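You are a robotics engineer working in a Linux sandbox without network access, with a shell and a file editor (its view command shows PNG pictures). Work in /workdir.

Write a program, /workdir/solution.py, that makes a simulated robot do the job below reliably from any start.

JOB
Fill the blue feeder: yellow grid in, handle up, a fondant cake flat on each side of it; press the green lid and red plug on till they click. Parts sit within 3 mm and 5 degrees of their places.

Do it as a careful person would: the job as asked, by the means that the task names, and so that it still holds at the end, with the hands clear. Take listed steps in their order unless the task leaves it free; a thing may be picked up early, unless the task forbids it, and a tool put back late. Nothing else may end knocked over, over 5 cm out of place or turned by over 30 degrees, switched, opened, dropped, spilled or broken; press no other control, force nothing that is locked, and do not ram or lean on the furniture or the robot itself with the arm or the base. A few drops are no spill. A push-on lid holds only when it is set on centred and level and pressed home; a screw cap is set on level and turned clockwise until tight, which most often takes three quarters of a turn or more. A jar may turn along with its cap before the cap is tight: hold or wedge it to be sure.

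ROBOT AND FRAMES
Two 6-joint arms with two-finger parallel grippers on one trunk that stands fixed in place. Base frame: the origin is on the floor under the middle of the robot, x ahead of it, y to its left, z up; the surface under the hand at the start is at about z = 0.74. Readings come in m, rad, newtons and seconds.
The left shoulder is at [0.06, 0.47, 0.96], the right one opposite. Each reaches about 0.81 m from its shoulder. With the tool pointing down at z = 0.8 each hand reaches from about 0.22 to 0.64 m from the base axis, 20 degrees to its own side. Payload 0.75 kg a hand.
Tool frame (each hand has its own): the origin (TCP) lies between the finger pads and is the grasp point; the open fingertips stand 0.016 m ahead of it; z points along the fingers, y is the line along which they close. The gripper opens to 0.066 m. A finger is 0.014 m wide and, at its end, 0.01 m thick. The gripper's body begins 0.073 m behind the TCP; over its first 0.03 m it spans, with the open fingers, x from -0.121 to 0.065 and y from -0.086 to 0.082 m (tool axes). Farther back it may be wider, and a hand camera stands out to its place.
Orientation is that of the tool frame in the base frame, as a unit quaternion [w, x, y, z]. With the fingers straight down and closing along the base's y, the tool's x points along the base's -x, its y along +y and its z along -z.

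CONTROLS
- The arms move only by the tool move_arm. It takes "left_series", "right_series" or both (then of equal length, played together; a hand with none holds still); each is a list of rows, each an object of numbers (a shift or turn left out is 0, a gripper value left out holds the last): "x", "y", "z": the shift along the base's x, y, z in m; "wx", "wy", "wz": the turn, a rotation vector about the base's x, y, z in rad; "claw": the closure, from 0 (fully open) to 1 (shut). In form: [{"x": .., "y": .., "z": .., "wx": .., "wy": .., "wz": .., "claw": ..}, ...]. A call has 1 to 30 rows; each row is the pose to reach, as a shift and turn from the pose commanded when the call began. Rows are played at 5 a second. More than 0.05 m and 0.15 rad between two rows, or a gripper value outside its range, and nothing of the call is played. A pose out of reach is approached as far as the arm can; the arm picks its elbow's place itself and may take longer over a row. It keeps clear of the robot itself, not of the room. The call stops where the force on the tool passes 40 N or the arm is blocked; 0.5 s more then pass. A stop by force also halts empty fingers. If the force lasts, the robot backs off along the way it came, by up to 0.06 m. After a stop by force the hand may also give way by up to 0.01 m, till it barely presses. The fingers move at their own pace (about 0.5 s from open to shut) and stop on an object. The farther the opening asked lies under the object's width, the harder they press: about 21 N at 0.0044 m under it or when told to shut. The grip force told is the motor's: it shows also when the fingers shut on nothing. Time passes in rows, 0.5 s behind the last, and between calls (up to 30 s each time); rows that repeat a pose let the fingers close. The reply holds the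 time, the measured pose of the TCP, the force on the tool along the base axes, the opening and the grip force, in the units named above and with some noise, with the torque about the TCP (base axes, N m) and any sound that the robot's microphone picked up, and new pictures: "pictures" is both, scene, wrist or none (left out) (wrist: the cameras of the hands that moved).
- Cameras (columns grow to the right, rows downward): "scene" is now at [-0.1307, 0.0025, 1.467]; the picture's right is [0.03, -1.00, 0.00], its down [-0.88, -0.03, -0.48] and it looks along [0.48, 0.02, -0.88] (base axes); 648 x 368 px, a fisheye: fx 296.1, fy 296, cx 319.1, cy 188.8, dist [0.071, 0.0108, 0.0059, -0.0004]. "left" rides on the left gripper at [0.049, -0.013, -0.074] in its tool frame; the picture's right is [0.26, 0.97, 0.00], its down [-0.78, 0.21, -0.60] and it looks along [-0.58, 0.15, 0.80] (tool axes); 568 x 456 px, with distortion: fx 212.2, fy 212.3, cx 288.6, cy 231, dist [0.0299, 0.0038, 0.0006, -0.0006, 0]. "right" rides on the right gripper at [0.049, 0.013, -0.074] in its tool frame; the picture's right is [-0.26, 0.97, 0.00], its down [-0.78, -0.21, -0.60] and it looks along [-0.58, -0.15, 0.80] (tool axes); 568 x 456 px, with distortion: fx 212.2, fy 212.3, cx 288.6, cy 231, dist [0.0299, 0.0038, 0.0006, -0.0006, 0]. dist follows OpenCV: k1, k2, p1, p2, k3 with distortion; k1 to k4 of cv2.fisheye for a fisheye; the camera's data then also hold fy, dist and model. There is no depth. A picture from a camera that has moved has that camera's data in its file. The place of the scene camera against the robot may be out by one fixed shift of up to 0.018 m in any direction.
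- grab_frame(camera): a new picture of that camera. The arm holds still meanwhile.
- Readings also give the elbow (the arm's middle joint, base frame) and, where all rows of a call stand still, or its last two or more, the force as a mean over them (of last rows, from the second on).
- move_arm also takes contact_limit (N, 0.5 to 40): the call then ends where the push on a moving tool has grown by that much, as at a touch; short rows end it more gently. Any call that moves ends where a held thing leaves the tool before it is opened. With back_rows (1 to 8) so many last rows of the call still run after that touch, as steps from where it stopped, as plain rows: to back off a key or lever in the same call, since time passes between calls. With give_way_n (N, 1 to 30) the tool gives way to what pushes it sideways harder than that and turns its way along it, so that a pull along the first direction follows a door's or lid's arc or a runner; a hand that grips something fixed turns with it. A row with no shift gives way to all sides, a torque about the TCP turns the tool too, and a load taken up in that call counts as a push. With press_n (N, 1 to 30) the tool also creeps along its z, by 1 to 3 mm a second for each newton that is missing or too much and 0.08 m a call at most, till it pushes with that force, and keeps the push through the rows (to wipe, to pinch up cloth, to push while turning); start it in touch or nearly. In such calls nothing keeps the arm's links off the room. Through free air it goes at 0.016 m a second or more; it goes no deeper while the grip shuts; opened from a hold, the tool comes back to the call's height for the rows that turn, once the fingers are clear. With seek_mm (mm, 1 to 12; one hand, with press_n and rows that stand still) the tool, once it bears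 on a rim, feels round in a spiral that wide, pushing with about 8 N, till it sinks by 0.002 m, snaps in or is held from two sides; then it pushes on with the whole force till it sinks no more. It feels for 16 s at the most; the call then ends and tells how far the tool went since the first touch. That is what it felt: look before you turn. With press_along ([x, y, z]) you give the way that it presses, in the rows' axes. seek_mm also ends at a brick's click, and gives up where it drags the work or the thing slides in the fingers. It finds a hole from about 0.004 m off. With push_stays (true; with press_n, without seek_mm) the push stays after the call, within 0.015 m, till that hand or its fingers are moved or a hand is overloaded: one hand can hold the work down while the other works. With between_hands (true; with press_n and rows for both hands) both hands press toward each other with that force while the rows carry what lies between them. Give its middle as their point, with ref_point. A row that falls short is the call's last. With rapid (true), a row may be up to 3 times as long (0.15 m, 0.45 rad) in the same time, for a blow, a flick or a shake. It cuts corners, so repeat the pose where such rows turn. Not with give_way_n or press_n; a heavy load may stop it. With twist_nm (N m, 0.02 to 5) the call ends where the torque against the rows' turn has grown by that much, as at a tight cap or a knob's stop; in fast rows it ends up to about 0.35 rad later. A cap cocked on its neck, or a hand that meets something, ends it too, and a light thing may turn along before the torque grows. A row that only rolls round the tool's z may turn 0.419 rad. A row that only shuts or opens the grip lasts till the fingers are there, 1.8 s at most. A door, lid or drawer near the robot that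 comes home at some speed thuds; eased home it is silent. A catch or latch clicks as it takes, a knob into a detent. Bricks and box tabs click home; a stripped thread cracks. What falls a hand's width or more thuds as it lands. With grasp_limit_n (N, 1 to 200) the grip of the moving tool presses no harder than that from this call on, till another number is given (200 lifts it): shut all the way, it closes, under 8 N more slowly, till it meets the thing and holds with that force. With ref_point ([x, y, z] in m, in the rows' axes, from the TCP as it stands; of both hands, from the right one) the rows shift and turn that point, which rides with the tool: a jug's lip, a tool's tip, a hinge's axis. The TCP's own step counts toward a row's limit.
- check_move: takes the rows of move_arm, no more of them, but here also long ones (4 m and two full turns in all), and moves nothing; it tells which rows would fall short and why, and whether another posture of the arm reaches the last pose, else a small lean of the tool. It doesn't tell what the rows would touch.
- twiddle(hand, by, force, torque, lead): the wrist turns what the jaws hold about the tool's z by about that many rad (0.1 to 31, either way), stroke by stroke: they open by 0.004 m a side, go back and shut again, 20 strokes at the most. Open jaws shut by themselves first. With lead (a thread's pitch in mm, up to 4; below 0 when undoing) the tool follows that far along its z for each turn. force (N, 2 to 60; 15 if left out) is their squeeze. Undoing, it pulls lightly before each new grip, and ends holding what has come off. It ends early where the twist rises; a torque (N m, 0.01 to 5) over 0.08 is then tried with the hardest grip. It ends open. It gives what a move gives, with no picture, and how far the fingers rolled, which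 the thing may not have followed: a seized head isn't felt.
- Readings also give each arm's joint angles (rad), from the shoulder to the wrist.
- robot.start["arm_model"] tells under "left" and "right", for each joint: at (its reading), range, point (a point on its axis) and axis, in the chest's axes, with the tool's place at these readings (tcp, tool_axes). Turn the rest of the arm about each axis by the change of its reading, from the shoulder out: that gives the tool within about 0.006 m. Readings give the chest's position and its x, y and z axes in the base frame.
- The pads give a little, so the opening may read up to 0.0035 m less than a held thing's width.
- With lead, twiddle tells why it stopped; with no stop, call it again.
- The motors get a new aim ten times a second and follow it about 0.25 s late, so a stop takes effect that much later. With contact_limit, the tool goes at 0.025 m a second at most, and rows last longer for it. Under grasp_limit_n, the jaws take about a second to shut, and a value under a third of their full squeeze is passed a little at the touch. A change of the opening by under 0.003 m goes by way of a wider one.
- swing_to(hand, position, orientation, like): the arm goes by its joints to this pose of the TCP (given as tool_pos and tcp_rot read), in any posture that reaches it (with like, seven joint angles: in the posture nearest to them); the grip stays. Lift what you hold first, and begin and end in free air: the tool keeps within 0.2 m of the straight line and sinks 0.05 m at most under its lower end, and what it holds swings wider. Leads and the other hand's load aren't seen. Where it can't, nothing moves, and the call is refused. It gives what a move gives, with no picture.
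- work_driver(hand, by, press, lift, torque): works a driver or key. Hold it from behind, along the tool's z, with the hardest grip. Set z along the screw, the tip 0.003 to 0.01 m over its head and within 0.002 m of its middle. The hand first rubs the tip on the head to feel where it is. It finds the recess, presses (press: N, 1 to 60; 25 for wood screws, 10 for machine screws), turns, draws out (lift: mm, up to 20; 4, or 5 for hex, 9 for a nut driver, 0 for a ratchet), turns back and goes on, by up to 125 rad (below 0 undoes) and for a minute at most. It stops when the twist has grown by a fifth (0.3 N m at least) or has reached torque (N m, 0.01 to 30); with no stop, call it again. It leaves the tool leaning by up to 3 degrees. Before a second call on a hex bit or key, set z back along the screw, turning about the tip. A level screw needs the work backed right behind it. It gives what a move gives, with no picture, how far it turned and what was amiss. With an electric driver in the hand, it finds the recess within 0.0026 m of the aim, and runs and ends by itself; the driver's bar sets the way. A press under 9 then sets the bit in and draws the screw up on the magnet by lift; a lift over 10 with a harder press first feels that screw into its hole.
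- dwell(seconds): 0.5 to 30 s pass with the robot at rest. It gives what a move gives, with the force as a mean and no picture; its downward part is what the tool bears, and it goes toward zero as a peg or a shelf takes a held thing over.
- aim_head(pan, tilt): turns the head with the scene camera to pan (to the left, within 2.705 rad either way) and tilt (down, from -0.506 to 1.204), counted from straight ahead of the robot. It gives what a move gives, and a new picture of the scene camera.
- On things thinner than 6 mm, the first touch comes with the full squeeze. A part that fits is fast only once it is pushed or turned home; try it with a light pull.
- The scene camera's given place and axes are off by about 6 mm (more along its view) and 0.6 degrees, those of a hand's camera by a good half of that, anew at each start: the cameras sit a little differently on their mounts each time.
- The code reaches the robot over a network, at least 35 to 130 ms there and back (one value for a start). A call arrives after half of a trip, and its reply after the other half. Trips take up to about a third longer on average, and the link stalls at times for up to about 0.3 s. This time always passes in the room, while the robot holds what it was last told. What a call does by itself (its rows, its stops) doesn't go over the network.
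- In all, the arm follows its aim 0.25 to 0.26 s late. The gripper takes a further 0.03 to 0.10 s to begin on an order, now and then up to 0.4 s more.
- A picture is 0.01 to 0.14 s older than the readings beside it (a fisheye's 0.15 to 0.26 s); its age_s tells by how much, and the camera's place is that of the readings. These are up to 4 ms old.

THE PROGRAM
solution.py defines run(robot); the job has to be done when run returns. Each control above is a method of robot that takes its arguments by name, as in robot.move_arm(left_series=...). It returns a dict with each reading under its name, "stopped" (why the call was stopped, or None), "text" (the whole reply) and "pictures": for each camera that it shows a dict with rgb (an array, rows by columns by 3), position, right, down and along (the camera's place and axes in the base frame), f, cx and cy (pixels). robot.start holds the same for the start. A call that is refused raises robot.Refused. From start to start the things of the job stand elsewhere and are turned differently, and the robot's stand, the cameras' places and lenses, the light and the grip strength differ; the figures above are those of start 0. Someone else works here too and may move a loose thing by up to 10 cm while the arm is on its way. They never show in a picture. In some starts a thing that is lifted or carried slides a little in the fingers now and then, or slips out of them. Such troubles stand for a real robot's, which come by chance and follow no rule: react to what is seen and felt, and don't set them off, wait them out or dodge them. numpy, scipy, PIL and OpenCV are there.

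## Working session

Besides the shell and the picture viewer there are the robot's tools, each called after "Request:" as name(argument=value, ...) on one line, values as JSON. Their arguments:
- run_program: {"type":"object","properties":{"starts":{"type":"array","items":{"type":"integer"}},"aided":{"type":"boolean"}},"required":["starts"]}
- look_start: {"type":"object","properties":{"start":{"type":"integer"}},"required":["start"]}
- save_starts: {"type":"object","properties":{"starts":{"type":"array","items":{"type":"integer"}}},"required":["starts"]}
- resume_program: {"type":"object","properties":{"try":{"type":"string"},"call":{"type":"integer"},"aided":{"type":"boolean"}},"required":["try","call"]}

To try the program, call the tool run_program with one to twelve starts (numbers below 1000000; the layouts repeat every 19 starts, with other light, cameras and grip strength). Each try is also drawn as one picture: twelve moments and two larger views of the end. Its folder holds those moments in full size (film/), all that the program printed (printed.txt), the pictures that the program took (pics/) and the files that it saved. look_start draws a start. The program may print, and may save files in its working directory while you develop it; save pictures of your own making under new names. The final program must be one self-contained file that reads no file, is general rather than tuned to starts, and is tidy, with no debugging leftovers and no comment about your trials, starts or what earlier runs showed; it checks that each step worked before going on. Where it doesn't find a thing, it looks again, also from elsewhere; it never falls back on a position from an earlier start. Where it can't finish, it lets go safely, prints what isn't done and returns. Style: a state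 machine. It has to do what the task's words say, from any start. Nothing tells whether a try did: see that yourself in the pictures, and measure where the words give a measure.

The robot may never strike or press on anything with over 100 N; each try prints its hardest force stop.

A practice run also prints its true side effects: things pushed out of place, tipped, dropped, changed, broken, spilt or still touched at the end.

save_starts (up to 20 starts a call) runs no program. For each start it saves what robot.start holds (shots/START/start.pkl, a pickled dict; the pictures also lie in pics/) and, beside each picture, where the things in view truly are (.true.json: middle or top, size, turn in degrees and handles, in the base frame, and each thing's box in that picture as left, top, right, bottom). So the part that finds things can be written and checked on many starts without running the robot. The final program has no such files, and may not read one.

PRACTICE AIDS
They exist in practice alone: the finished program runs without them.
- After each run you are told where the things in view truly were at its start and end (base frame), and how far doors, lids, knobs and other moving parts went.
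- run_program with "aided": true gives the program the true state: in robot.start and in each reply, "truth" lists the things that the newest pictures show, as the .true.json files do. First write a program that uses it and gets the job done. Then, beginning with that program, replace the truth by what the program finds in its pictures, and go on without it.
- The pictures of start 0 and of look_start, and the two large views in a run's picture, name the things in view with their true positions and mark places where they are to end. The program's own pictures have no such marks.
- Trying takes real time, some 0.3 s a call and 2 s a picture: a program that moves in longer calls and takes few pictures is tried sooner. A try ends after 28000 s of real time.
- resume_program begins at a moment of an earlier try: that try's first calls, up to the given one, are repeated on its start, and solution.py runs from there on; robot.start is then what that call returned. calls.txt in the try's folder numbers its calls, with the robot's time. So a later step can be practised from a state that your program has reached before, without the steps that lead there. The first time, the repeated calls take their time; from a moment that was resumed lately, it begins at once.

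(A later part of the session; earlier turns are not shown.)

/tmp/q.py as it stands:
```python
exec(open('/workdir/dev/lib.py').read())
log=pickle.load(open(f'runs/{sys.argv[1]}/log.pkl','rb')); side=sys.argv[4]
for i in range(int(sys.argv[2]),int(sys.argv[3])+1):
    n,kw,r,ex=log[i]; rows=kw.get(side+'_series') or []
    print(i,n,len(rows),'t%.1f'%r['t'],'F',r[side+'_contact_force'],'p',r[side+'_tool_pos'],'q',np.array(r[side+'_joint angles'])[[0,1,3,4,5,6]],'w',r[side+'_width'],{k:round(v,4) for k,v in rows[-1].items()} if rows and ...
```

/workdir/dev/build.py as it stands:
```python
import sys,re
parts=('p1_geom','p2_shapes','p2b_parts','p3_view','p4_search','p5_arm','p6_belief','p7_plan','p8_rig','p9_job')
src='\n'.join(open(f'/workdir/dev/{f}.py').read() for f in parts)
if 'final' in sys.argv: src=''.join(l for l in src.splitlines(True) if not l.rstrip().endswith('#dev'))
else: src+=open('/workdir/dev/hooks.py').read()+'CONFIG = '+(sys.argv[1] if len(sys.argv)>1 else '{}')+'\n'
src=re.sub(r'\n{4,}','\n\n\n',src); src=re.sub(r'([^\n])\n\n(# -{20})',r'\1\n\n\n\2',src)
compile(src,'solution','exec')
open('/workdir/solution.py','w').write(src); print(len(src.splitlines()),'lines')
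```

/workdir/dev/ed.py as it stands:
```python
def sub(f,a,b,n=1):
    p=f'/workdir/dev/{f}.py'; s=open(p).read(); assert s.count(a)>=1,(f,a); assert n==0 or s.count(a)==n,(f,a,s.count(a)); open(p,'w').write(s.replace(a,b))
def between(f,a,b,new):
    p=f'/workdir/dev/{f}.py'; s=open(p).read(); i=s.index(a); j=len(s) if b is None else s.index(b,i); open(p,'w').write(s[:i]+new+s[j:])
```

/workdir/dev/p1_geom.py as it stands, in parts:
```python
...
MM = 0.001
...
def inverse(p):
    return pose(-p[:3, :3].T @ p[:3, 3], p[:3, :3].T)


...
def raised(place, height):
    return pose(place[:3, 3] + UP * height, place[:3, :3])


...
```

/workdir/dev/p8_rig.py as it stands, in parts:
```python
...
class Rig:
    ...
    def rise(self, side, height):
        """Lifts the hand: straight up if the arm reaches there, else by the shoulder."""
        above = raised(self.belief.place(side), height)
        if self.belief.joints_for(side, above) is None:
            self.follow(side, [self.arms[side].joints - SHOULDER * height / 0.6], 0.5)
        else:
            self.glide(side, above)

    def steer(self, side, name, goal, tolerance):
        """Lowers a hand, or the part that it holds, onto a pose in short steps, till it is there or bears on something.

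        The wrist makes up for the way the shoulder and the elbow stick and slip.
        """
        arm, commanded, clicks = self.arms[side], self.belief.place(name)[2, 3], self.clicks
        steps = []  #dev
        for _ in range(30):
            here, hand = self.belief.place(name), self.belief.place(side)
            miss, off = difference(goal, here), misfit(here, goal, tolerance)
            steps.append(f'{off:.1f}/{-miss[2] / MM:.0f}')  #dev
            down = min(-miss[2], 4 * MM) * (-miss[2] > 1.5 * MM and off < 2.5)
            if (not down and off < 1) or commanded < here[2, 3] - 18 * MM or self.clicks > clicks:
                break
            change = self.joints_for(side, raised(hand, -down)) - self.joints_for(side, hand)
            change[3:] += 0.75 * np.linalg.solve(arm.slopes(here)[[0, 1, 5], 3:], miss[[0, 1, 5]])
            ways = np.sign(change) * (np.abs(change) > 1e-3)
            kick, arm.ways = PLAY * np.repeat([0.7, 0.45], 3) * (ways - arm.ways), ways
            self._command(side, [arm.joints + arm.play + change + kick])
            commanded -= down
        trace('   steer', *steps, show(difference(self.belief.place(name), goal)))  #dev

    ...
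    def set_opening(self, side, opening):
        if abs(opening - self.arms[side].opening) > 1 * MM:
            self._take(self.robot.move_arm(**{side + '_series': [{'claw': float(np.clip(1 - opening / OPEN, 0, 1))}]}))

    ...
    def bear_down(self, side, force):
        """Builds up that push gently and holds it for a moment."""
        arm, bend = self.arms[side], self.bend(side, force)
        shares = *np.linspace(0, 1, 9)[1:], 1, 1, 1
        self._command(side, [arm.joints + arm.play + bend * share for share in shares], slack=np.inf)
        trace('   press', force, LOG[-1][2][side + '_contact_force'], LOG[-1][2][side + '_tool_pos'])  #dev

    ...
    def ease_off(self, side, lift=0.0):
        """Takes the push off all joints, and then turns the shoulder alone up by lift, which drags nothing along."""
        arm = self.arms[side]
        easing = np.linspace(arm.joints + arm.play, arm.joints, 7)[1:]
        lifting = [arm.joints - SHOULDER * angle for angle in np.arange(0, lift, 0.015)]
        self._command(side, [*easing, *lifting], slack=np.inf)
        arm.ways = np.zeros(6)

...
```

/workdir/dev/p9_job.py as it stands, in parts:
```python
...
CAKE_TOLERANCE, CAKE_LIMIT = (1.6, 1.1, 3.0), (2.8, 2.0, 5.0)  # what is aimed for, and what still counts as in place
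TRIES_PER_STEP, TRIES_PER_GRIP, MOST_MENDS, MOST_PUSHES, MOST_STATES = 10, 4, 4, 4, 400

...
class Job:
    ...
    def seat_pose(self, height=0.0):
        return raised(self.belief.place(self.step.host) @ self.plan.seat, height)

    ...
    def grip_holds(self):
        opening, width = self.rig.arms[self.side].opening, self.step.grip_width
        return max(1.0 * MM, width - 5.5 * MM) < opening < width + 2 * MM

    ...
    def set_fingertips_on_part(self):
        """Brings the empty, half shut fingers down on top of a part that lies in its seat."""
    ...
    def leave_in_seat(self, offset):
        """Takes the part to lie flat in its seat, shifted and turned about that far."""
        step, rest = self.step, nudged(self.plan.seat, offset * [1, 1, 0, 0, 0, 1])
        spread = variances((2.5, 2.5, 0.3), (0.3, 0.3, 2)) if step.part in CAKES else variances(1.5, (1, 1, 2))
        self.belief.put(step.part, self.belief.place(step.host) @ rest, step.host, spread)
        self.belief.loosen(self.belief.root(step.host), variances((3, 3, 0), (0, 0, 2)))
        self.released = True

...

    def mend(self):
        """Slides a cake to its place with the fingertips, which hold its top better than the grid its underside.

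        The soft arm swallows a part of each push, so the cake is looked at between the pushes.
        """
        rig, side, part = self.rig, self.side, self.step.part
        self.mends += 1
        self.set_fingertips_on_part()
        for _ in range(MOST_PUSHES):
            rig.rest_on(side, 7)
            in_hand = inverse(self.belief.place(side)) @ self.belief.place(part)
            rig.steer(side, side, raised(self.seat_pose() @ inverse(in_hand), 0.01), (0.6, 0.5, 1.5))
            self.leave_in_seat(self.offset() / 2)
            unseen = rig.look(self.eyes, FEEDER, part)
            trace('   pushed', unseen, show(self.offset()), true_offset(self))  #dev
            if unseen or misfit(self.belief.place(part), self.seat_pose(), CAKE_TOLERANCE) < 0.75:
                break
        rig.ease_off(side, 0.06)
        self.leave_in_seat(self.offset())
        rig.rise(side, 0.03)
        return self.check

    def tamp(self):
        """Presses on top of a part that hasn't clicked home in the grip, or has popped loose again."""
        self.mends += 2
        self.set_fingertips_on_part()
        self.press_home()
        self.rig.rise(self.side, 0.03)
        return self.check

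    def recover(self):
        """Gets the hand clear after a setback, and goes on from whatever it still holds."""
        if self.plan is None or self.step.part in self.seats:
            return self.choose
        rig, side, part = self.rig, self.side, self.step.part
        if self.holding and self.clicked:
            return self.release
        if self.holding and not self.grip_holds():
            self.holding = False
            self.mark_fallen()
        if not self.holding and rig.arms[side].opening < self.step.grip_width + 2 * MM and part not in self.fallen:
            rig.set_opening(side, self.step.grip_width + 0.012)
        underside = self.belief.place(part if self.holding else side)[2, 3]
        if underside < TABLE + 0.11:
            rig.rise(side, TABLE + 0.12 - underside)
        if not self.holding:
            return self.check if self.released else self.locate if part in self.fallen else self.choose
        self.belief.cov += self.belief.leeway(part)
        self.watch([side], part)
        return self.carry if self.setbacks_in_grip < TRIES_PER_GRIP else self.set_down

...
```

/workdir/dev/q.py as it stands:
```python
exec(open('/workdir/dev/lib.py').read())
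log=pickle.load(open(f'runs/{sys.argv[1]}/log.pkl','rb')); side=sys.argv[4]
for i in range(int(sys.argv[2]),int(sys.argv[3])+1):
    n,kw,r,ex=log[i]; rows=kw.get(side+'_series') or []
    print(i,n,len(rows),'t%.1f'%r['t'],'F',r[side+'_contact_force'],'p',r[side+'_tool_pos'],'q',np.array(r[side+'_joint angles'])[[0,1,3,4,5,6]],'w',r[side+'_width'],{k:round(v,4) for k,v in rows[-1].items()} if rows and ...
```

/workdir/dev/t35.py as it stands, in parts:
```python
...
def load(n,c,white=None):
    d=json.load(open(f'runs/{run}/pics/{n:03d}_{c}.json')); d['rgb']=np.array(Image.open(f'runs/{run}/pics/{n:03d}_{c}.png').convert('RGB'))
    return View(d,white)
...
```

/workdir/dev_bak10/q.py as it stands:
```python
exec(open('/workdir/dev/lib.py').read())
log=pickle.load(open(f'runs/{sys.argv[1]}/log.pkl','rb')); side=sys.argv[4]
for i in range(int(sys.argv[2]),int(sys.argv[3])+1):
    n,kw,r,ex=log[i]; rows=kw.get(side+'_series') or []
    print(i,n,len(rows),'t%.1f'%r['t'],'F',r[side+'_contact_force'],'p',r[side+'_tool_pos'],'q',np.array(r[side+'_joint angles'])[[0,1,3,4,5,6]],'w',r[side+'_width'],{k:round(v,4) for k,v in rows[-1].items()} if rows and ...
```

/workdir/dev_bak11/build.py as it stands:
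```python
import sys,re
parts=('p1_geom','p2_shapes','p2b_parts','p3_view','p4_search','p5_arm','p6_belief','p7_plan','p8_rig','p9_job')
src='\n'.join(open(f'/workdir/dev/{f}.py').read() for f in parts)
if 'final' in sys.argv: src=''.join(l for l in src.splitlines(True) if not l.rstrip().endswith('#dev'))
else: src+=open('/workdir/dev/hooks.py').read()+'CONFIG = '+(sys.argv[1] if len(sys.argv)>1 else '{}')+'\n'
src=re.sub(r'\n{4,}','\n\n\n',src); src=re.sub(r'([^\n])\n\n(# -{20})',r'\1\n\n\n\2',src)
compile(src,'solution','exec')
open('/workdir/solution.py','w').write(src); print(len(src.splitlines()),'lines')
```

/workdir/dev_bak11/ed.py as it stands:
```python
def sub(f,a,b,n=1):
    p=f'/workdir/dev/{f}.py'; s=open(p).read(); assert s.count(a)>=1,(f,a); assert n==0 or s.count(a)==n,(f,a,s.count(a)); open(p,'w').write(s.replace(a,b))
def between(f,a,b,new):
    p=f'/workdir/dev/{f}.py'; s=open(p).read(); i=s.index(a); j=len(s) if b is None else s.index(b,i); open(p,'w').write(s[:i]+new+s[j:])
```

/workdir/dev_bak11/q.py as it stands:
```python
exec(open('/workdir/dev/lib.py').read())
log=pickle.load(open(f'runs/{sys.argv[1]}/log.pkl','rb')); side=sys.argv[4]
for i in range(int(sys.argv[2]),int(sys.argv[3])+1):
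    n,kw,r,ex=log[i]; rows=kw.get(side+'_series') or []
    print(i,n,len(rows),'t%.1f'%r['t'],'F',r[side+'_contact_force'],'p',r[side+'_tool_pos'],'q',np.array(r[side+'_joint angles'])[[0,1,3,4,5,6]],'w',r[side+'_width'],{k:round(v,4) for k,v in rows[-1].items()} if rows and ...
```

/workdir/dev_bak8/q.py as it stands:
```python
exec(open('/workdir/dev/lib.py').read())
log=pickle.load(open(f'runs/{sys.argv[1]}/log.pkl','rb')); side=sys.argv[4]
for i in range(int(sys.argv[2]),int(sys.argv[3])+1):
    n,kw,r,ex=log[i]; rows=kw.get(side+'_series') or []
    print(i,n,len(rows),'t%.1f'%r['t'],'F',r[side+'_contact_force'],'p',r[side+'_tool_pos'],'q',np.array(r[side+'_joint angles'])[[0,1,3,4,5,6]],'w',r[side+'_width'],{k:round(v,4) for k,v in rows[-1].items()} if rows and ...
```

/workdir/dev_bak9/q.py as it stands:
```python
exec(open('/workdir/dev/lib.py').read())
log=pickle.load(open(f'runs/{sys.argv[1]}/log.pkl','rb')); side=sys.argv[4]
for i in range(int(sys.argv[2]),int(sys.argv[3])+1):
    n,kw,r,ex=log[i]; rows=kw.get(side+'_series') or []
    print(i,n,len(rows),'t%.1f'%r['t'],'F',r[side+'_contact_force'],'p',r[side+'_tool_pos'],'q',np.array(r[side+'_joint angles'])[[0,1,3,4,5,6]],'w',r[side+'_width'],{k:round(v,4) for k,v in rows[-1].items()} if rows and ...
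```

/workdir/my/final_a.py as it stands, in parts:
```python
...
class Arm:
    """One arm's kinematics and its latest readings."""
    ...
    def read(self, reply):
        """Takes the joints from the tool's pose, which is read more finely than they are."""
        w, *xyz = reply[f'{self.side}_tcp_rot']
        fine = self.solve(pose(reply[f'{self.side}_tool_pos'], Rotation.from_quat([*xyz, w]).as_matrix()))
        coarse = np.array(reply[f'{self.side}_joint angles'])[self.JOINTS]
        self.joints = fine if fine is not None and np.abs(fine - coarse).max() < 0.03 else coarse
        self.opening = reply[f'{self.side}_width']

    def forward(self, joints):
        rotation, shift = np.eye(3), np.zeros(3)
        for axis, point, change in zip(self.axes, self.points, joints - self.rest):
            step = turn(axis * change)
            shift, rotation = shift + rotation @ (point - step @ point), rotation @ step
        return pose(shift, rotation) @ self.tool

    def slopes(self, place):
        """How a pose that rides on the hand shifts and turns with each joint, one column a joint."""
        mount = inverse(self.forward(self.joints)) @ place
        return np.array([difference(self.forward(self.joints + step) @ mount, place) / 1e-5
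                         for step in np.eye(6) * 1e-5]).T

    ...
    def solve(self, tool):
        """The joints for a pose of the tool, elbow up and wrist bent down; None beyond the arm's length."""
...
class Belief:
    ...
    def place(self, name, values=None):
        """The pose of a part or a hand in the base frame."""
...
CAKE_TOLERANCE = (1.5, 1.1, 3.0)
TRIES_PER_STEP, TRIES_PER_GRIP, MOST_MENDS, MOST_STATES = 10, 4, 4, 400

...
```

```bash
cd /workdir; awk '/FINAL offset review/{c++} c>=1' runs/059_start269/trace.txt | cut -c1-230 | head -70
```

```text
448 FINAL offset review [] [0.6 3.2 -0.4 0.0 -0.1 -0.1] 2.93
448 == check first cake
449    see r:feed 0.93/268/0  r:firs 0.90/60/0  s:feed 0.85/149/0  s:firs 0.85/46/0  l:feed 0.88/135/1  l:firs 0.89/57/2
449 FINAL offset first cake [0.2 3.5 -0.1 -0.0 0.1 -0.3] TRUE 0.5 3.5 z766 yaw-1 feeder [387, -90, 767]
449 == mend first cake
452    see r:feed 0.92/260/0  s:feed 0.94/161/0  l:feed 0.82/133/5
459    steer 1.5/23 0.3/20 0.3/17 0.9/11 0.7/9 0.4/4 0.3/2 0.4/0 [0.4 -0.4 0.2 -0.5 -0.5 -0.0]
460    rest 7 [-0.7, 1.6, 12.6] [0.3637, -0.0861, 0.8024]
469    steer 7.0/-10 5.3/-10 5.3/-10 3.7/-9 4.1/-9 3.8/-9 2.4/-9 1.3/-9 1.2/-9 0.8/-9 [-0.4 -0.0 -9.0 -1.2 3.5 0.2]
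470    see r:feed 0.91/246/0  r:firs 0.79/43/1  s:feed 0.79/138/1  s:firs 0.79/35/0  l:feed 0.85/119/1  l:firs 0.78/40/3
470    pushed [] [0.9 -0.8 -0.1 -0.0 -0.1 -0.0] TRUE 0.4 -0.5 z766 yaw0 feeder [387, -90, 767]
471    rest 7 [0.7, 0.9, 12.0] [0.3605, -0.086, 0.8033]
497 TROUBLE the left arm fell short
497 == recover first cake
499    TEXT stopped in row 13 (left hand): the force on the tool passed its limit at 40 N (the readings are from after the stop); the commanded pose is now the measured one
499 TROUBLE stopped in row 13 (left hand): the force on the tool passed its limit at 40 N (the readings are from after the stop); the commanded pose is now the measured one
499 == recover first cake
500    TEXT stopped in row 10 (left hand): the force on the tool passed its limit at 40 N (the readings are from after the stop); the commanded pose is now the measured one
500 TROUBLE stopped in row 10 (left hand): the force on the tool passed its limit at 40 N (the readings are from after the stop); the commanded pose is now the measured one
500 == recover first cake
502 TROUBLE the left arm fell short
502 == recover first cake
503 == check first cake
504    see r:feed 0.03/6/-1  r:firs 0.00/0/-1  s:feed 0.01/10/-1  s:firs 0.03/16/-1  l:feed 0.00/53/-1  l:firs 0.21/34/-1  r!:feed 0.03/6/-1  r!:firs 0.00/0/-1  s!:feed 0.04/9/-1  s!:firs 0.02/11/-1  l!:feed 0.00/53/-1  l!:firs 0.
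505    TEXT stopped in row 5 (left hand): the force on the tool passed its limit at 40 N (the readings are from after the stop); the commanded pose is now the measured one
505 TROUBLE stopped in row 5 (left hand): the force on the tool passed its limit at 40 N (the readings are from after the stop); the commanded pose is now the measured one
505 == recover first cake
506 == check first cake
507    see r:feed 0.10/25/-1  r:firs 0.00/4/-1  s:feed 0.00/1/-1  s:firs 0.00/0/-1  l:feed 0.01/33/-1  l:firs 0.41/34/-1  r!:feed 0.10/25/-1  r!:firs 0.00/3/-1  s!:feed 0.00/2/-1  s!:firs 0.00/3/-1  l!:feed 0.01/33/-1  l!:firs 0.1
508    TEXT stopped in row 5 (left hand): the force on the tool passed its limit at 40 N (the readings are from after the stop); the commanded pose is now the measured one
508 TROUBLE stopped in row 5 (left hand): the force on the tool passed its limit at 40 N (the readings are from after the stop); the commanded pose is now the measured one
508 == recover first cake
510 == check first cake
511    see r:feed 0.00/0/-1  r:firs 0.00/1/-1  s:feed 0.00/4/-1  s:firs 0.01/2/-1  l:feed 0.07/16/-1  l:firs 0.26/22/-1  r!:feed 0.00/0/-1  r!:firs 0.00/0/-1  s!:feed 0.00/1/-1  s!:firs 0.00/1/-1  l!:feed 0.07/16/-1  l!:firs 0.05/
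512    TEXT stopped in row 5 (left hand): the force on the tool passed its limit at 40 N (the readings are from after the stop); the commanded pose is now the measured one
512 TROUBLE stopped in row 5 (left hand): the force on the tool passed its limit at 40 N (the readings are from after the stop); the commanded pose is now the measured one
512 == recover first cake
513 == check first cake
514    see r:feed 0.00/0/-1  r:firs 0.00/0/-1  s:feed 0.00/0/-1  s:firs 0.00/0/-1  l:feed 0.09/18/-1  l:firs 0.03/10/-1  r!:feed 0.00/0/-1  r!:firs 0.00/10/-1  s!:feed 0.01/4/-1  s!:firs 0.00/2/-1  l!:feed 0.09/18/-1  l!:firs 0.00
515    TEXT stopped in row 6 (left hand): the force on the tool passed its limit at 40 N (the readings are from after the stop); the commanded pose is now the measured one
515 TROUBLE stopped in row 6 (left hand): the force on the tool passed its limit at 40 N (the readings are from after the stop); the commanded pose is now the measured one
515 == recover first cake
516 == check first cake
517    see r:feed 0.00/0/-1  r:firs 0.00/0/-1  s:feed 0.00/0/-1  s:firs 0.00/0/-1  l:feed 0.03/4/-1  l:firs 0.00/0/-1  r!:feed 0.00/0/-1  r!:firs 0.00/0/-1  s!:feed 0.00/0/-1  s!:firs 0.00/0/-1  l!:feed 0.03/4/-1  l!:firs 0.00/0/-
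520    see r:feed 0.00/0/-1  r:firs 0.00/0/-1  s:feed 0.00/0/-1  s:firs 0.00/0/-1  r!:feed 0.00/0/-1  r!:firs 0.00/0/-1  s!:feed 0.00/0/-1  s!:firs 0.00/2/-1  r:feed 0.00/0/-1  r:firs 0.00/0/-1  s:feed 0.00/0/-1  s:firs 0.00/0/-1 
520 FINAL offset first cake [0.9 -0.8 -0.1 -0.0 -0.1 -0.0] TRUE -0.2 -10.4 z965 yaw0 feeder [368, 573, 962]
520 TROUBLE the first cake doesn't lie flat in its place
520 == recover first cake
520 == locate first cake
521    TEXT heard: thud
522    see r:feed 0.00/0/-1  s:feed 0.00/0/-1  l:feed 0.00/0/-1  r!:feed 0.00/0/-1  s!:feed 0.00/0/-1  l!:feed 0.00/0/-1  r:feed 0.00/0/-1  s:feed 0.00/0/-1  l:feed 0.00/0/-1  r:feed 0.00/0/-1  s:feed 0.00/0/-1  l:feed 0.00/0/-1
523    see first cake[346.5 562.2 3.9 -13.8 -0.3 148.3]0.76  first cake[341.6 565.2 0.1 -0.0 -0.0 149.6]0.80  first cake[301.8 497.5 0.0 0.0 0.0 149.8]0.53  first cake[294.0 503.6 20.3 30.0 1.4 143.3]0.36  first cake[310.7 509.9 1
523    searched ['left', 'right', 'scene'] missing [] EST [342. 565. 759.] tilt 0 TRUE [(299, 497, 766, 0), (337, 560, 766, 0)]
523 == choose first cake
523 plan first cake left 3.7 tilt 25 skew 0 seating 0
523 == approach first cake
528    see l:firs 0.58/63/10
528 == reach first cake
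530    see l:firs 0.59/75/2
534    TEXT stopped in row 1 (left hand): the force on the tool passed its limit at 40 N (the readings are from after the stop); the commanded pose is now the measured one
534 TROUBLE stopped in row 1 (left hand): the force on the tool passed its limit at 40 N (the readings are from after the stop); the commanded pose is now the measured one
534 == give_up first cake
```

```bash
cd /workdir; python3 - <<'EOF'
exec(open('/workdir/dev/lib.py').read())
np.set_printoptions(precision=1,suppress=True,linewidth=220)
for run,i,j in (('059_start284',125,180),('059_start269',459,498)):
    log=pickle.load(open(f'runs/{run}/log.pkl','rb')); arm=Arm('left',log[0][2]); arm.read(log[i][2]); q0=arm.joints.copy(); print(run,np.round(q0,2).tolist())
    cmd=np.zeros(6)
    for k in range(i+1,j):
        n,kw,r,_=log[k]; row=kw['left_series'][-1]
        step=np.array([row.get(a,0) for a in ('x','y','z','wx','wy','wz')])
        J=arm.slopes(arm.forward(arm.joints)); cmd+=np.linalg.solve(J,step)
        arm.read(r); print(k,'dq',(arm.joints-q0)*1e3,'cmd',cmd*1e3,'F',r['left_contact_force'],np.array(r['left_tool_pos'])*1e3)
EOF
```

```text
059_start284 [0.71, 0.95, 0.93, 0.3, 1.04, -0.99]
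126 dq [-1.8  2.2  7.2  7.5 -3.8 -4. ] cmd [ 0.  20.  38.5  0.5 -2.4 -0.9] F [9.5, -8.8, 15.4] [489.6  36.1 801.6]
127 dq [-0.3  2.1  6.6  2.5 -4.1 -1.7] cmd [ -0.   20.2  38.4 -22.3 -14.5   7.6] F [4.3, -4.4, 17.5] [489.6  36.  801.6]
128 dq [  7.   -3.8  15.4 -20.1 -20.9  16.9] cmd [ -0.1  20.2  38.2 -41.4 -26.2  13.2] F [5.0, -3.9, 19.5] [490.2  35.2 801.9]
129 dq [ 11.4  -7.4  20.8 -34.9 -31.4  20.4] cmd [ -0.2  20.3  37.9 -61.3 -33.2  14.5] F [4.1, -5.7, 19.0] [490.7  34.8 802.1]
130 dq [ 16.4  -8.1  20.1 -52.9 -31.5  32.1] cmd [ -0.4  20.3  37.7 -81.1 -37.7  19.1] F [-4.4, 1.8, 19.8] [490.5  34.8 802. ]
131 dq [ 14.7  -7.3  17.  -73.9 -41.6  37.3] cmd [  -0.5   20.2   37.5 -100.8  -42.6   23.5] F [-5.2, 2.1, 19.3] [495.5  36.7 802.2]
132 dq [ 15.6  -7.5  16.4 -77.  -39.5  39.9] cmd [ -0.5  20.   37.6 -98.7 -31.9  21.2] F [-4.7, 0.9, 16.3] [495.2  36.8 802.3]
133 dq [ 15.6  -7.5  16.4 -77.  -39.5  39.9] cmd [ -0.6  19.9  37.6 -98.8 -27.9  20.3] F [-0.8, -3.0, 17.3] [495.2  36.8 802.3]
134 dq [ 15.6  -7.5  16.4 -77.  -39.5  39.9] cmd [ -0.6  19.8  37.7 -98.9 -23.8  19.4] F [7.2, -8.6, 17.0] [495.2  36.8 802.3]
135 dq [ 15.5  -7.9  15.8 -80.2 -32.3  37.8] cmd [ -0.7  19.7  37.7 -99.  -19.7  18.5] F [-5.7, 1.9, 16.8] [494.6  37.9 802.3]
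136 dq [ 15.4  -7.5  15.2 -80.2 -32.   37.7] cmd [ -0.7  19.7  37.7 -99.  -19.7  18.5] F [-4.6, 0.6, 16.4] [494.7  37.9 802.3]
137 dq [ 13.7  -9.3  17.4 -78.5 -26.   36. ] cmd [ -0.6  11.4  54.  -98.9 -19.6  18.5] F [8.8, -8.4, 17.2] [494.   39.3 802.4]
138 dq [ 13.4 -11.9  22.9 -77.3 -32.6  34.1] cmd [ -0.4  11.5  54.1 -92.1 -28.3  23.4] F [8.1, -10.1, 18.0] [494.2  39.3 802.5]
139 dq [ 12.7 -12.5  24.4 -74.6 -33.3  33.5] cmd [ -0.2  11.5  54.1 -86.1 -30.6  26. ] F [-1.2, -1.0, 17.0] [494.1  39.4 802.5]
140 dq [ 10.3 -11.4  23.8 -67.8 -32.8  33.8] cmd [ -0.1  11.6  54.1 -80.1 -33.2  27.6] F [9.0, -7.7, 17.6] [494.4  39.6 802.3]
141 dq [  9.1 -11.2  23.8 -63.2 -32.4  33.4] cmd [ -0.2  11.7  54.  -72.5 -35.1  21.1] F [-0.7, -1.2, 18.7] [494.4  39.6 802.3]
142 dq [  6.7 -12.5  27.5 -54.9 -35.1  26.8] cmd [ -0.2  11.8  54.  -65.1 -36.9  16.6] F [-3.3, 1.8, 16.8] [494.4  39.8 802.3]
143 dq [  4.5 -11.8  27.8 -47.2 -34.8  22.6] cmd [ -0.2  11.9  53.9 -57.3 -39.   12.4] F [-3.3, 2.0, 16.8] [494.4  39.9 802.1]
144 dq [  0.7 -12.5  31.7 -33.3 -39.3  13.1] cmd [ -0.2  12.   53.9 -49.3 -41.2   7.5] F [6.3, -4.1, 21.1] [494.7  39.9 802. ]
145 dq [  0.7 -12.5  31.7 -33.3 -39.3  13.1] cmd [ -0.2  12.   53.8 -40.9 -39.4   2.3] F [-5.3, 4.6, 18.6] [494.7  39.9 802. ]
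146 dq [ -1.6 -13.2  34.8 -24.5 -41.7   4.8] cmd [ -0.2  12.1  53.8 -32.6 -40.5  -2.9] F [4.5, -2.5, 17.6] [494.7  40.  801.9]
147 dq [ -3.8 -11.8  33.2 -17.1 -39.7  -0.4] cmd [ -0.2  12.2  53.7 -24.2 -44.4  -6.7] F [-4.6, 4.5, 17.0] [494.8  40.  801.8]
148 dq [ -5.3 -12.6  35.8 -11.3 -42.5  -3.8] cmd [ -0.1  12.1  53.8 -15.9 -42.6  -9.6] F [7.3, -4.3, 19.2] [494.9  40.  801.8]
149 dq [ -7.5 -12.2  36.   -3.7 -41.6  -7.9] cmd [ -0.1  12.2  53.7  -7.5 -43.  -13.4] F [4.1, -2.2, 16.2] [494.9  40.1 801.8]
150 dq [-11.1 -11.   36.3   9.5 -41.7 -17.7] cmd [ -0.1  12.2  53.7   1.1 -43.5 -17.8] F [4.5, -1.2, 16.4] [495.1  40.1 801.6]
151 dq [-12.5 -10.1  35.6  14.4 -40.6 -21.1] cmd [ -0.1  12.2  53.7   9.7 -43.3 -21.1] F [-6.9, 6.6, 16.1] [495.1  40.1 801.5]
152 dq [-15.3  -9.8  36.9  25.6 -41.6 -29.4] cmd [ -0.1  12.2  53.7  18.  -43.1 -23.9] F [-0.5, 3.8, 16.3] [495.2  40.  801.5]
153 dq [-18.8  -8.5  36.2  37.7 -39.5 -33.8] cmd [ -0.   12.2  53.7  25.8 -42.3 -25.6] F [-5.4, 6.6, 15.8] [495.3  40.1 801.5]
154 dq [-18.8  -8.5  36.2  37.7 -39.5 -33.8] cmd [ -0.   12.1  53.7  33.8 -38.4 -29.7] F [9.2, -3.8, 16.1] [495.3  40.1 801.5]
155 dq [-21.9  -7.8  37.1  51.1 -39.4 -44.7] cmd [ -0.   12.1  53.8  41.8 -37.3 -33.8] F [7.3, -3.5, 15.1] [495.2  39.9 801.5]
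156 dq [-21.9  -7.8  37.1  51.1 -39.4 -44.7] cmd [ -0.   12.1  53.8  48.3 -36.1 -35.3] F [6.9, -1.5, 15.6] [495.2  39.9 801.5]
157 dq [-21.8  -8.2  37.8  50.8 -40.3 -41.8] cmd [  0.   12.   53.8  54.8 -34.8 -36.9] F [-6.0, 8.2, 13.9] [495.2  39.9 801.5]
158 dq [-21.8  -8.   38.2  57.8 -39.8 -43.6] cmd [ -0.   12.   53.8  61.5 -33.5 -40.7] F [4.7, 0.7, 14.6] [494.4  39.1 801.6]
159 dq [-22.5  -9.1  41.2  61.3 -42.6 -46.7] cmd [ -0.   12.   53.8  61.5 -33.5 -40.7] F [3.0, 0.7, 14.6] [494.4  39.1 801.6]
160 dq [-21.4 -15.2  54.2  73.1 -42.6 -55. ] cmd [ -0.1   9.3  79.7  61.1 -34.1 -41. ] F [-2.8, 4.6, 17.6] [490.8  38.8 801.7]
161 dq [-19.5 -14.2  54.   73.6 -43.4 -58. ] cmd [ -0.1   9.7  79.5  60.5 -43.9 -44.3] F [7.0, -1.3, 18.9] [490.   37.9 801.2]
162 dq [-17.  -15.   54.3  65.2 -45.6 -48.9] cmd [ -0.1   9.7  79.4  54.1 -49.3 -38.9] F [1.7, 2.8, 19.6] [490.   37.7 801.2]
163 dq [-16.8 -14.7  53.7  65.1 -45.4 -48.7] cmd [ -0.1   9.9  79.3  49.4 -53.8 -41.6] F [-0.5, 4.2, 20.6] [490.   37.6 801.2]
164 dq [-15.1 -15.1  54.7  65.  -52.9 -48.2] cmd [ -0.2  10.   79.2  44.1 -58.2 -42.2] F [3.7, -0.7, 19.6] [490.4  36.3 801.4]
165 dq [-12.  -16.9  57.1  55.8 -58.  -43.3] cmd [ -0.2   9.9  79.3  34.5 -55.8 -38.9] F [2.5, -0.6, 22.0] [490.4  36.  801.4]
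166 dq [ -9.7 -16.3  53.7  46.6 -55.5 -35.8] cmd [ -0.3   9.8  79.3  24.1 -55.3 -37. ] F [-7.1, 7.0, 17.6] [490.4  35.9 801.5]
167 dq [ -6.2 -14.5  47.7  32.6 -50.7 -27.3] cmd [ -0.5   9.8  79.2  13.6 -54.5 -35.4] F [6.8, -5.4, 20.3] [490.4  35.8 801.5]
168 dq [ -3.4 -17.   51.1  23.4 -55.8 -22.6] cmd [ -0.5   9.7  79.2   3.3 -53.8 -32.2] F [4.9, -3.3, 19.1] [490.4  35.7 801.6]
169 dq [ -3.6 -16.6  50.5  23.7 -55.  -25.6] cmd [ -0.6   9.6  79.2  -7.2 -52.7 -29. ] F [-1.8, 1.3, 18.3] [490.4  35.7 801.6]
170 dq [  0.9 -18.6  51.9   8.5 -57.7 -17.3] cmd [ -0.6   9.4  79.3 -17.8 -51.8 -23.4] F [6.5, -5.3, 18.9] [490.2  35.6 801.7]
171 dq [  2.4 -18.6  50.5   3.1 -55.8 -14.3] cmd [ -0.7   9.2  79.5 -28.7 -51.3 -16.9] F [-6.7, 3.1, 17.7] [490.   35.6 801.8]
172 dq [  6.1 -18.5  48.3 -10.8 -54.9  -2.4] cmd [ -0.6   9.   79.6 -40.  -51.5  -9.6] F [-3.7, 1.8, 19.9] [490.   35.5 801.8]
173 dq [ 10.6 -20.6  50.1 -26.4 -58.    9.1] cmd [ -0.7   8.9  79.7 -51.  -51.3  -4.4] F [3.6, -3.4, 19.9] [489.8  35.4 801.9]
174 dq [ 12.1 -19.1  46.2 -32.4 -54.8  13.9] cmd [ -0.8   8.8  79.7 -62.2 -51.1  -0.5] F [7.9, -9.0, 20.6] [489.9  35.3 801.9]
175 dq [ 15.  -20.7  47.9 -42.9 -57.1  22.9] cmd [ -0.8   8.7  79.7 -73.4 -50.5   3.2] F [-0.1, -4.1, 20.7] [489.8  35.3 802. ]
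176 dq [ 17.6 -21.5  47.9 -52.3 -57.4  22.7] cmd [ -1.    8.6  79.6 -84.3 -49.8   4.8] F [3.2, -5.9, 19.7] [489.7  35.3 802.1]
177 dq [ 18.1 -22.6  50.  -54.2 -58.8  22.3] cmd [ -1.    8.4  79.7 -95.4 -50.   11.1] F [-6.0, 1.3, 20.2] [489.6  35.5 802.1]
178 dq [ 22.3 -22.1  46.6 -70.3 -56.4  31.6] cmd [  -1.     8.3   79.8 -106.   -53.7   17.8] F [2.5, -6.3, 22.2] [489.6  35.4 802.2]
179 dq [ 23.  -22.5  46.8 -72.9 -56.6  33.5] cmd [  -0.9    8.    80.1 -116.5  -51.9   25.8] F [-3.7, -0.3, 22.1] [489.6  35.4 802.3]
059_start269 [0.97, 0.87, 1.19, 0.6, 0.62, -0.94]
460 dq [-0.6  6.2  6.5  7.  -9.8 -3.2] cmd [-0.  19.3 21.8  1.4 -1.6 -1.8] F [-0.7, 1.6, 12.6] [363.7 -86.1 802.4]
461 dq [-2.8  6.5  2.6  9.5  5.2 12.4] cmd [ 0.2 18.7 22.4 10.  14.2  7.7] F [-2.0, 3.1, 10.4] [362.9 -85.3 802.8]
462 dq [-3.9  6.8  1.7 12.2  8.4 10.4] cmd [ 0.2 18.6 22.5 22.7 20.3 -2.4] F [1.2, -2.6, 9.5] [362.9 -85.1 802.9]
463 dq [-5.9  6.1  3.9 26.1 12.8  1.1] cmd [ 0.3 18.4 22.6 36.3 25.6 -8.7] F [-0.2, 1.1, 9.3] [362.1 -84.8 803.1]
464 dq [-9.8  7.4  4.6 46.8 14.8 -8.4] cmd [  0.3  18.4  22.6  48.4  27.7 -15.1] F [3.0, -1.9, 9.7] [362.5 -84.8 803.2]
465 dq [-12.7   7.5   7.8  66.   14.5 -30.2] cmd [  0.3  18.3  22.7  60.9  31.  -25.8] F [2.6, -0.5, 10.1] [362.5 -84.7 803.2]
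466 dq [-13.4   8.4   3.7  68.6  29.7 -27.6] cmd [  0.4  18.3  22.7  72.4  33.9 -30.7] F [-1.9, 4.0, 10.5] [360.7 -84.4 803.4]
467 dq [-14.5   8.8   7.3  86.7  24.1 -40.9] cmd [  0.5  18.6  22.4  80.5  24.7 -34.7] F [4.5, -2.4, 9.7] [360.6 -85.1 803.4]
468 dq [-14.4   9.    6.7  86.4  24.3 -40.5] cmd [  0.5  18.6  22.3  83.1  22.1 -36.5] F [-0.8, 3.7, 11.2] [360.6 -85.2 803.4]
469 dq [-13.1   8.8   7.7  85.8  19.6 -34.4] cmd [  0.5  18.7  22.2  85.   19.8 -37.7] F [2.2, -0.9, 9.1] [360.6 -85.7 803.4]
470 dq [-12.8   8.2   9.7  88.   15.9 -35.6] cmd [  0.5  18.7  22.2  85.   19.8 -37.7] F [2.3, 0.3, 11.4] [360.7 -85.8 803.4]
471 dq [-11.9   6.4  15.4  94.1   7.7 -45.5] cmd [  0.5  25.6  32.4  85.5  19.1 -38.6] F [0.7, 0.9, 12.0] [360.5 -86.  803.3]
472 dq [-10.5   5.8  15.5  86.4   7.  -40.2] cmd [  0.4  25.4  32.6  73.9  21.4 -30.6] F [0.6, 1.3, 12.2] [360.3 -85.9 803.2]
473 dq [ -9.4   5.5  14.7  79.5   7.1 -36.7] cmd [  0.4  25.5  32.5  66.5  17.6 -26.8] F [-2.9, 3.9, 12.7] [360.2 -85.9 803.2]
474 dq [ -8.7   5.4  14.   75.    7.5 -34.1] cmd [  0.3  25.5  32.6  59.1  16.2 -21.3] F [1.1, -0.4, 12.8] [360.1 -85.9 803.2]
475 dq [ -7.7   6.1  12.2  67.2   6.9 -27.3] cmd [  0.3  25.4  32.6  51.7  14.4 -15.1] F [2.7, -1.2, 13.9] [360.3 -86.  803. ]
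476 dq [ -6.8   5.   14.2  65.2   3.5 -26.2] cmd [ 0.3 25.3 32.8 44.7 16.4 -9.4] F [2.5, -2.9, 13.4] [360.3 -86.  803. ]
477 dq [ -6.2   6.   10.7  58.6   7.1 -20.9] cmd [ 0.3 25.2 32.8 37.7 15.8 -4.4] F [2.5, -2.6, 14.1] [360.2 -86.1 803. ]
478 dq [ -5.5   5.4  12.3  56.6   3.7 -19.9] cmd [ 0.3 25.1 32.9 30.2 15.   2. ] F [5.9, -6.2, 13.9] [360.3 -86.1 802.9]
479 dq [-2.5  4.4 10.2 37.9  5.2 -2.6] cmd [ 0.3 25.  33.  23.  14.7  7.7] F [-3.0, 3.2, 14.1] [359.9 -86.  803. ]
480 dq [-1.7  3.4 12.2 35.7  1.8 -1.3] cmd [ 0.2 25.1 32.9 16.7 10.5 10.6] F [1.1, -1.8, 13.5] [359.9 -86.  803. ]
481 dq [-1.4  3.5 12.7 34.4 -0.4 -3.8] cmd [ 0.1 25.1 32.9 10.5  9.3 12.8] F [4.1, -4.6, 15.5] [360.1 -86.  802.8]
482 dq [ 2.   2.3 11.7 15.9  0.5 13.5] cmd [ 0.1 25.  33.   4.6 11.3 17.1] F [-3.2, 4.1, 14.6] [359.4 -85.9 802.8]
483 dq [ 1.6  2.8 10.7 16.6  1.9 10.1] cmd [ 0.  25.1 32.9 -1.4  5.9 18.6] F [-3.4, 5.2, 15.3] [359.5 -85.9 802.8]
484 dq [ 3.2  2.2 11.7  9.3 -2.5 18.6] cmd [ 0.  25.1 32.9 -7.3  3.2 22.8] F [-0.1, 0.2, 17.1] [359.7 -86.  802.7]
485 dq [ 3.9  2.1 11.   4.9 -2.  21.2] cmd [ -0.   25.2  32.8 -12.7   1.9  23.5] F [-0.4, 2.0, 16.5] [359.6 -86.  802.7]
486 dq [ 3.1  2.3 11.4 10.1 -1.6 15.1] cmd [ -0.1  25.2  32.8 -18.1   0.2  25. ] F [-1.3, 1.7, 17.3] [359.6 -86.  802.7]
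487 dq [  6.8   0.4  15.1  -3.8 -12.8  21. ] cmd [ -0.2  25.2  32.8 -24.   -1.6  28.3] F [2.7, -2.8, 16.5] [359.8 -86.3 802.5]
488 dq [  8.2  -0.3  14.8 -11.9 -13.4  28.3] cmd [ -0.2  25.   32.9 -30.8   1.   33.5] F [-3.9, 3.2, 17.0] [359.7 -86.3 802.6]
489 dq [  8.9  -0.4  14.5 -16.  -13.6  31.9] cmd [ -0.3  24.9  33.  -37.4   0.8  37.5] F [-3.9, 3.4, 15.8] [359.7 -86.3 802.6]
490 dq [ 10.4   0.2  11.3 -27.2 -11.   44. ] cmd [ -0.3  24.9  33.  -43.7   0.7  41. ] F [-5.7, 5.2, 16.6] [359.6 -86.4 802.6]
491 dq [ 10.6  -0.4  12.8 -26.1 -13.2  41.1] cmd [ -0.4  24.8  33.  -50.1   0.8  42.6] F [-2.2, 0.5, 16.6] [359.6 -86.4 802.6]
492 dq [ 10.1   0.8  10.  -26.8  -8.9  39.5] cmd [ -0.5  24.8  33.1 -56.6   0.8  45.3] F [-4.9, 4.1, 16.4] [359.6 -86.4 802.6]
493 dq [ 14.4   0.3   7.8 -50.  -10.8  64.8] cmd [ -0.5  24.7  33.2 -63.3   0.4  51. ] F [-0.8, -1.2, 15.7] [359.4 -86.7 802.6]
494 dq [ 14.4   0.3   7.8 -50.  -10.8  64.8] cmd [ -0.7  24.7  33.2 -70.5   1.1  51.2] F [-0.3, -3.6, 16.7] [359.4 -86.7 802.6]
495 dq [ 14.4   0.3   7.8 -50.  -10.8  64.8] cmd [ -0.9  24.6  33.1 -77.7   1.7  51.3] F [1.3, -4.6, 17.8] [359.4 -86.7 802.6]
496 dq [ 15.9  -0.3   6.9 -61.   -9.9  70.2] cmd [ -1.   24.6  33.1 -85.    2.4  51.5] F [-3.1, 1.0, 16.7] [359.3 -86.5 802.6]
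497 dq [ 17.8  -0.3   5.1 -73.6  -9.2  79.9] cmd [ -1.1  24.6  33.1 -90.9   2.2  53.1] F [-2.8, 1.0, 17.7] [359.3 -86.5 802.6]
```

```bash
cd /workdir; python3 dev/q.py 059_start269 496 503 left; ls runs/059_start269/film
```

```text
496 move_arm 1 t714.9 F [-3.1, 1.0, 16.7] p [0.3593, -0.0865, 0.8026] q [ 0.99  0.87  1.2   0.54  0.61 -0.87] w 0.0166 
497 move_arm 1 t715.7 F [-2.8, 1.0, 17.7] p [0.3593, -0.0865, 0.8026] q [ 0.99  0.87  1.2   0.53  0.61 -0.86] w 0.0171 
498 move_arm 1 t721.2 F [3.2, -5.8, 18.9] p [0.362, -0.0846, 0.8027] q [ 0.98  0.86  1.2   0.53  0.6  -0.86] w 0.0454 
499 move_arm 13 t724.3 F [1.5, -3.3, -1.6] p [0.362, -0.0736, 0.8096] q [ 0.97  0.86  1.15  0.43  0.73 -0.76] w 0.0442 
500 move_arm 10 t727.7 F [-1.2, 0.5, -3.3] p [0.3559, -0.0645, 0.8184] q [ 0.97  0.85  1.1   0.38  0.87 -0.68] w 0.0435 
501 move_arm 1 t733.3 F [-1.1, 1.6, -2.1] p [0.3554, -0.0641, 0.8166] q [ 0.97  0.85  1.11  0.38  0.87 -0.68] w 0.0455 
502 move_arm 8 t735.5 F [13.0, -17.5, -20.8] p [0.3513, -0.0586, 0.8319] q [ 0.97  0.85  1.04  0.34  1.   -0.62] w 0.0455 
503 move_arm 8 t737.7 F [4.1, -7.7, -15.5] p [0.3491, -0.0558, 0.848] q [ 0.97  0.85  0.98  0.32  1.1  -0.58] w 0.0455 
00_0s.png
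01_103s.png
02_209s.png
03_342s.png
04_432s.png
05_532s.png
06_634s.png
07_659s.png
08_676s.png
09_767s.png
10_886s.png
11_978s.png
```

View /workdir/runs/059_start269/film.png

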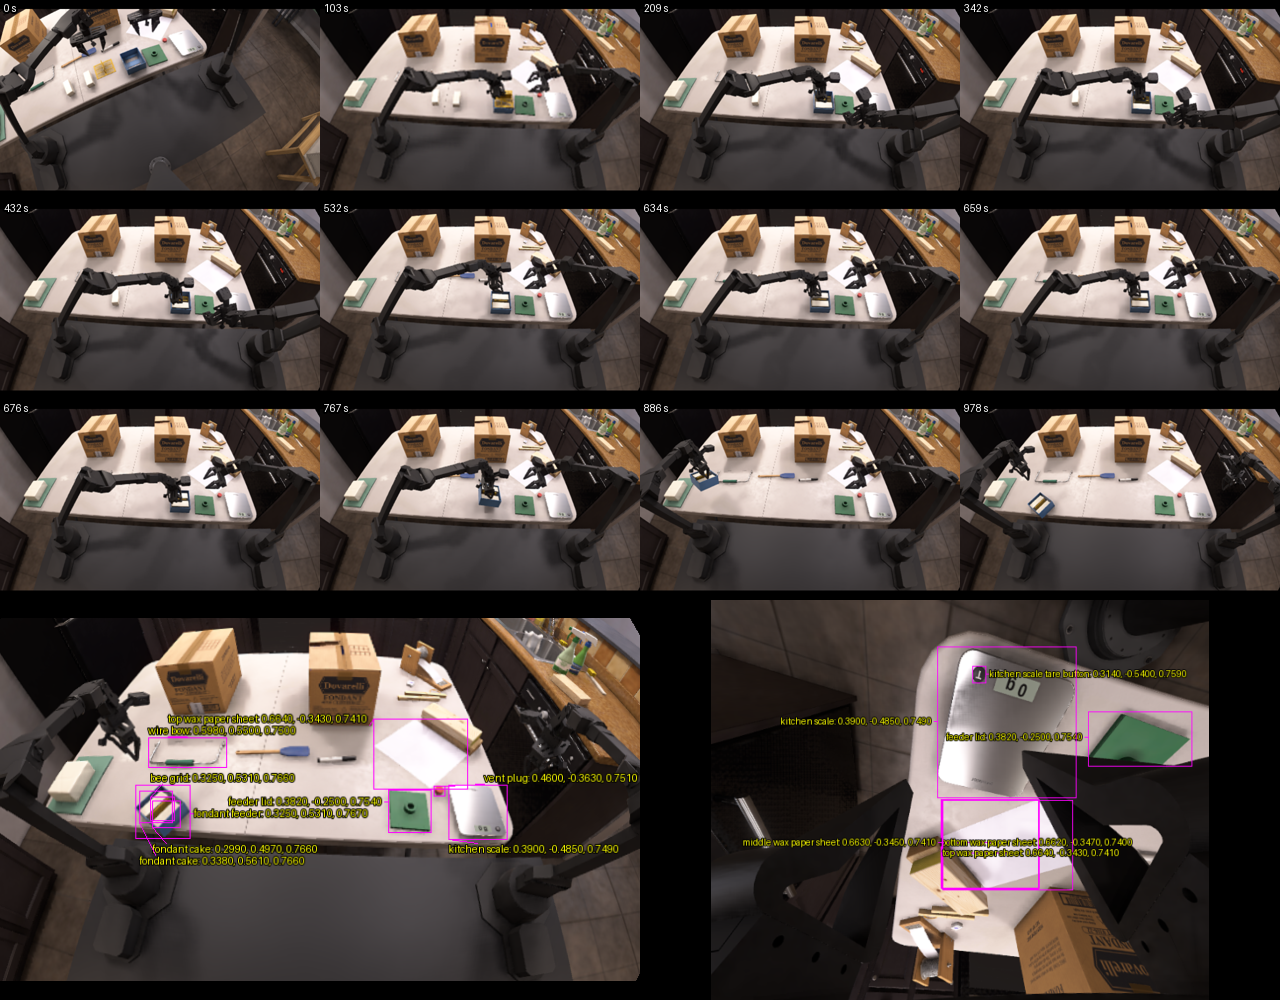

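```bash
cd /workdir; cp dev_bak11/p8_rig.py dev/p8_rig.py; python3 - <<'EOF'
exec(open('/workdir/dev/ed.py').read())
between('p9_job','    def mend(self):','    def tamp(self):','''    def mend(self):
        """Slides a cake to its place with the fingertips, which hold its top better than the grid its underside.

        The touch is light and the steps are few, since more would only wind up the soft arm.
        """
        rig, side, part = self.rig, self.side, self.step.part
        self.mends += 1
        self.set_fingertips_on_part()
        rig.bear_down(side, 6)
        in_hand = inverse(self.belief.place(side)) @ self.belief.place(part)
        rig.steer(side, side, raised(self.seat_pose() @ inverse(in_hand), 0.01), (0.6, 0.5, 1.5), 12)
        rig.ease_off(side, 0.06)
        self.leave_in_seat(np.zeros(6))
        rig.rise(side, 0.03)
        return self.check

''')
sub('p9_job','MOST_MENDS, MOST_PUSHES, MOST_STATES = 10, 4, 4, 4, 400','MOST_MENDS, MOST_STATES = 10, 4, 4, 400')
sub('p8_rig','def steer(self, side, name, goal, tolerance):','def steer(self, side, name, goal, tolerance, most_steps=30):')
sub('p8_rig','for _ in range(30):\n            here','for _ in range(most_steps):\n            here')
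sub('p9_job','''        if not self.holding and rig.arms[side].opening < self.step.grip_width + 2 * MM and part not in self.fallen:
            rig.set_opening(side, self.step.grip_width + 0.012)
''','''        if self.released:
            rig.ease_off(side)
        if not self.holding and self.grip_holds() and part not in self.fallen:
            rig.set_opening(side, self.step.grip_width + 0.012)
''')
EOF
python3 dev/build.py "{'todo':['grid','first cake','second cake'],'wander':4}"
```

```text
2219 lines
```

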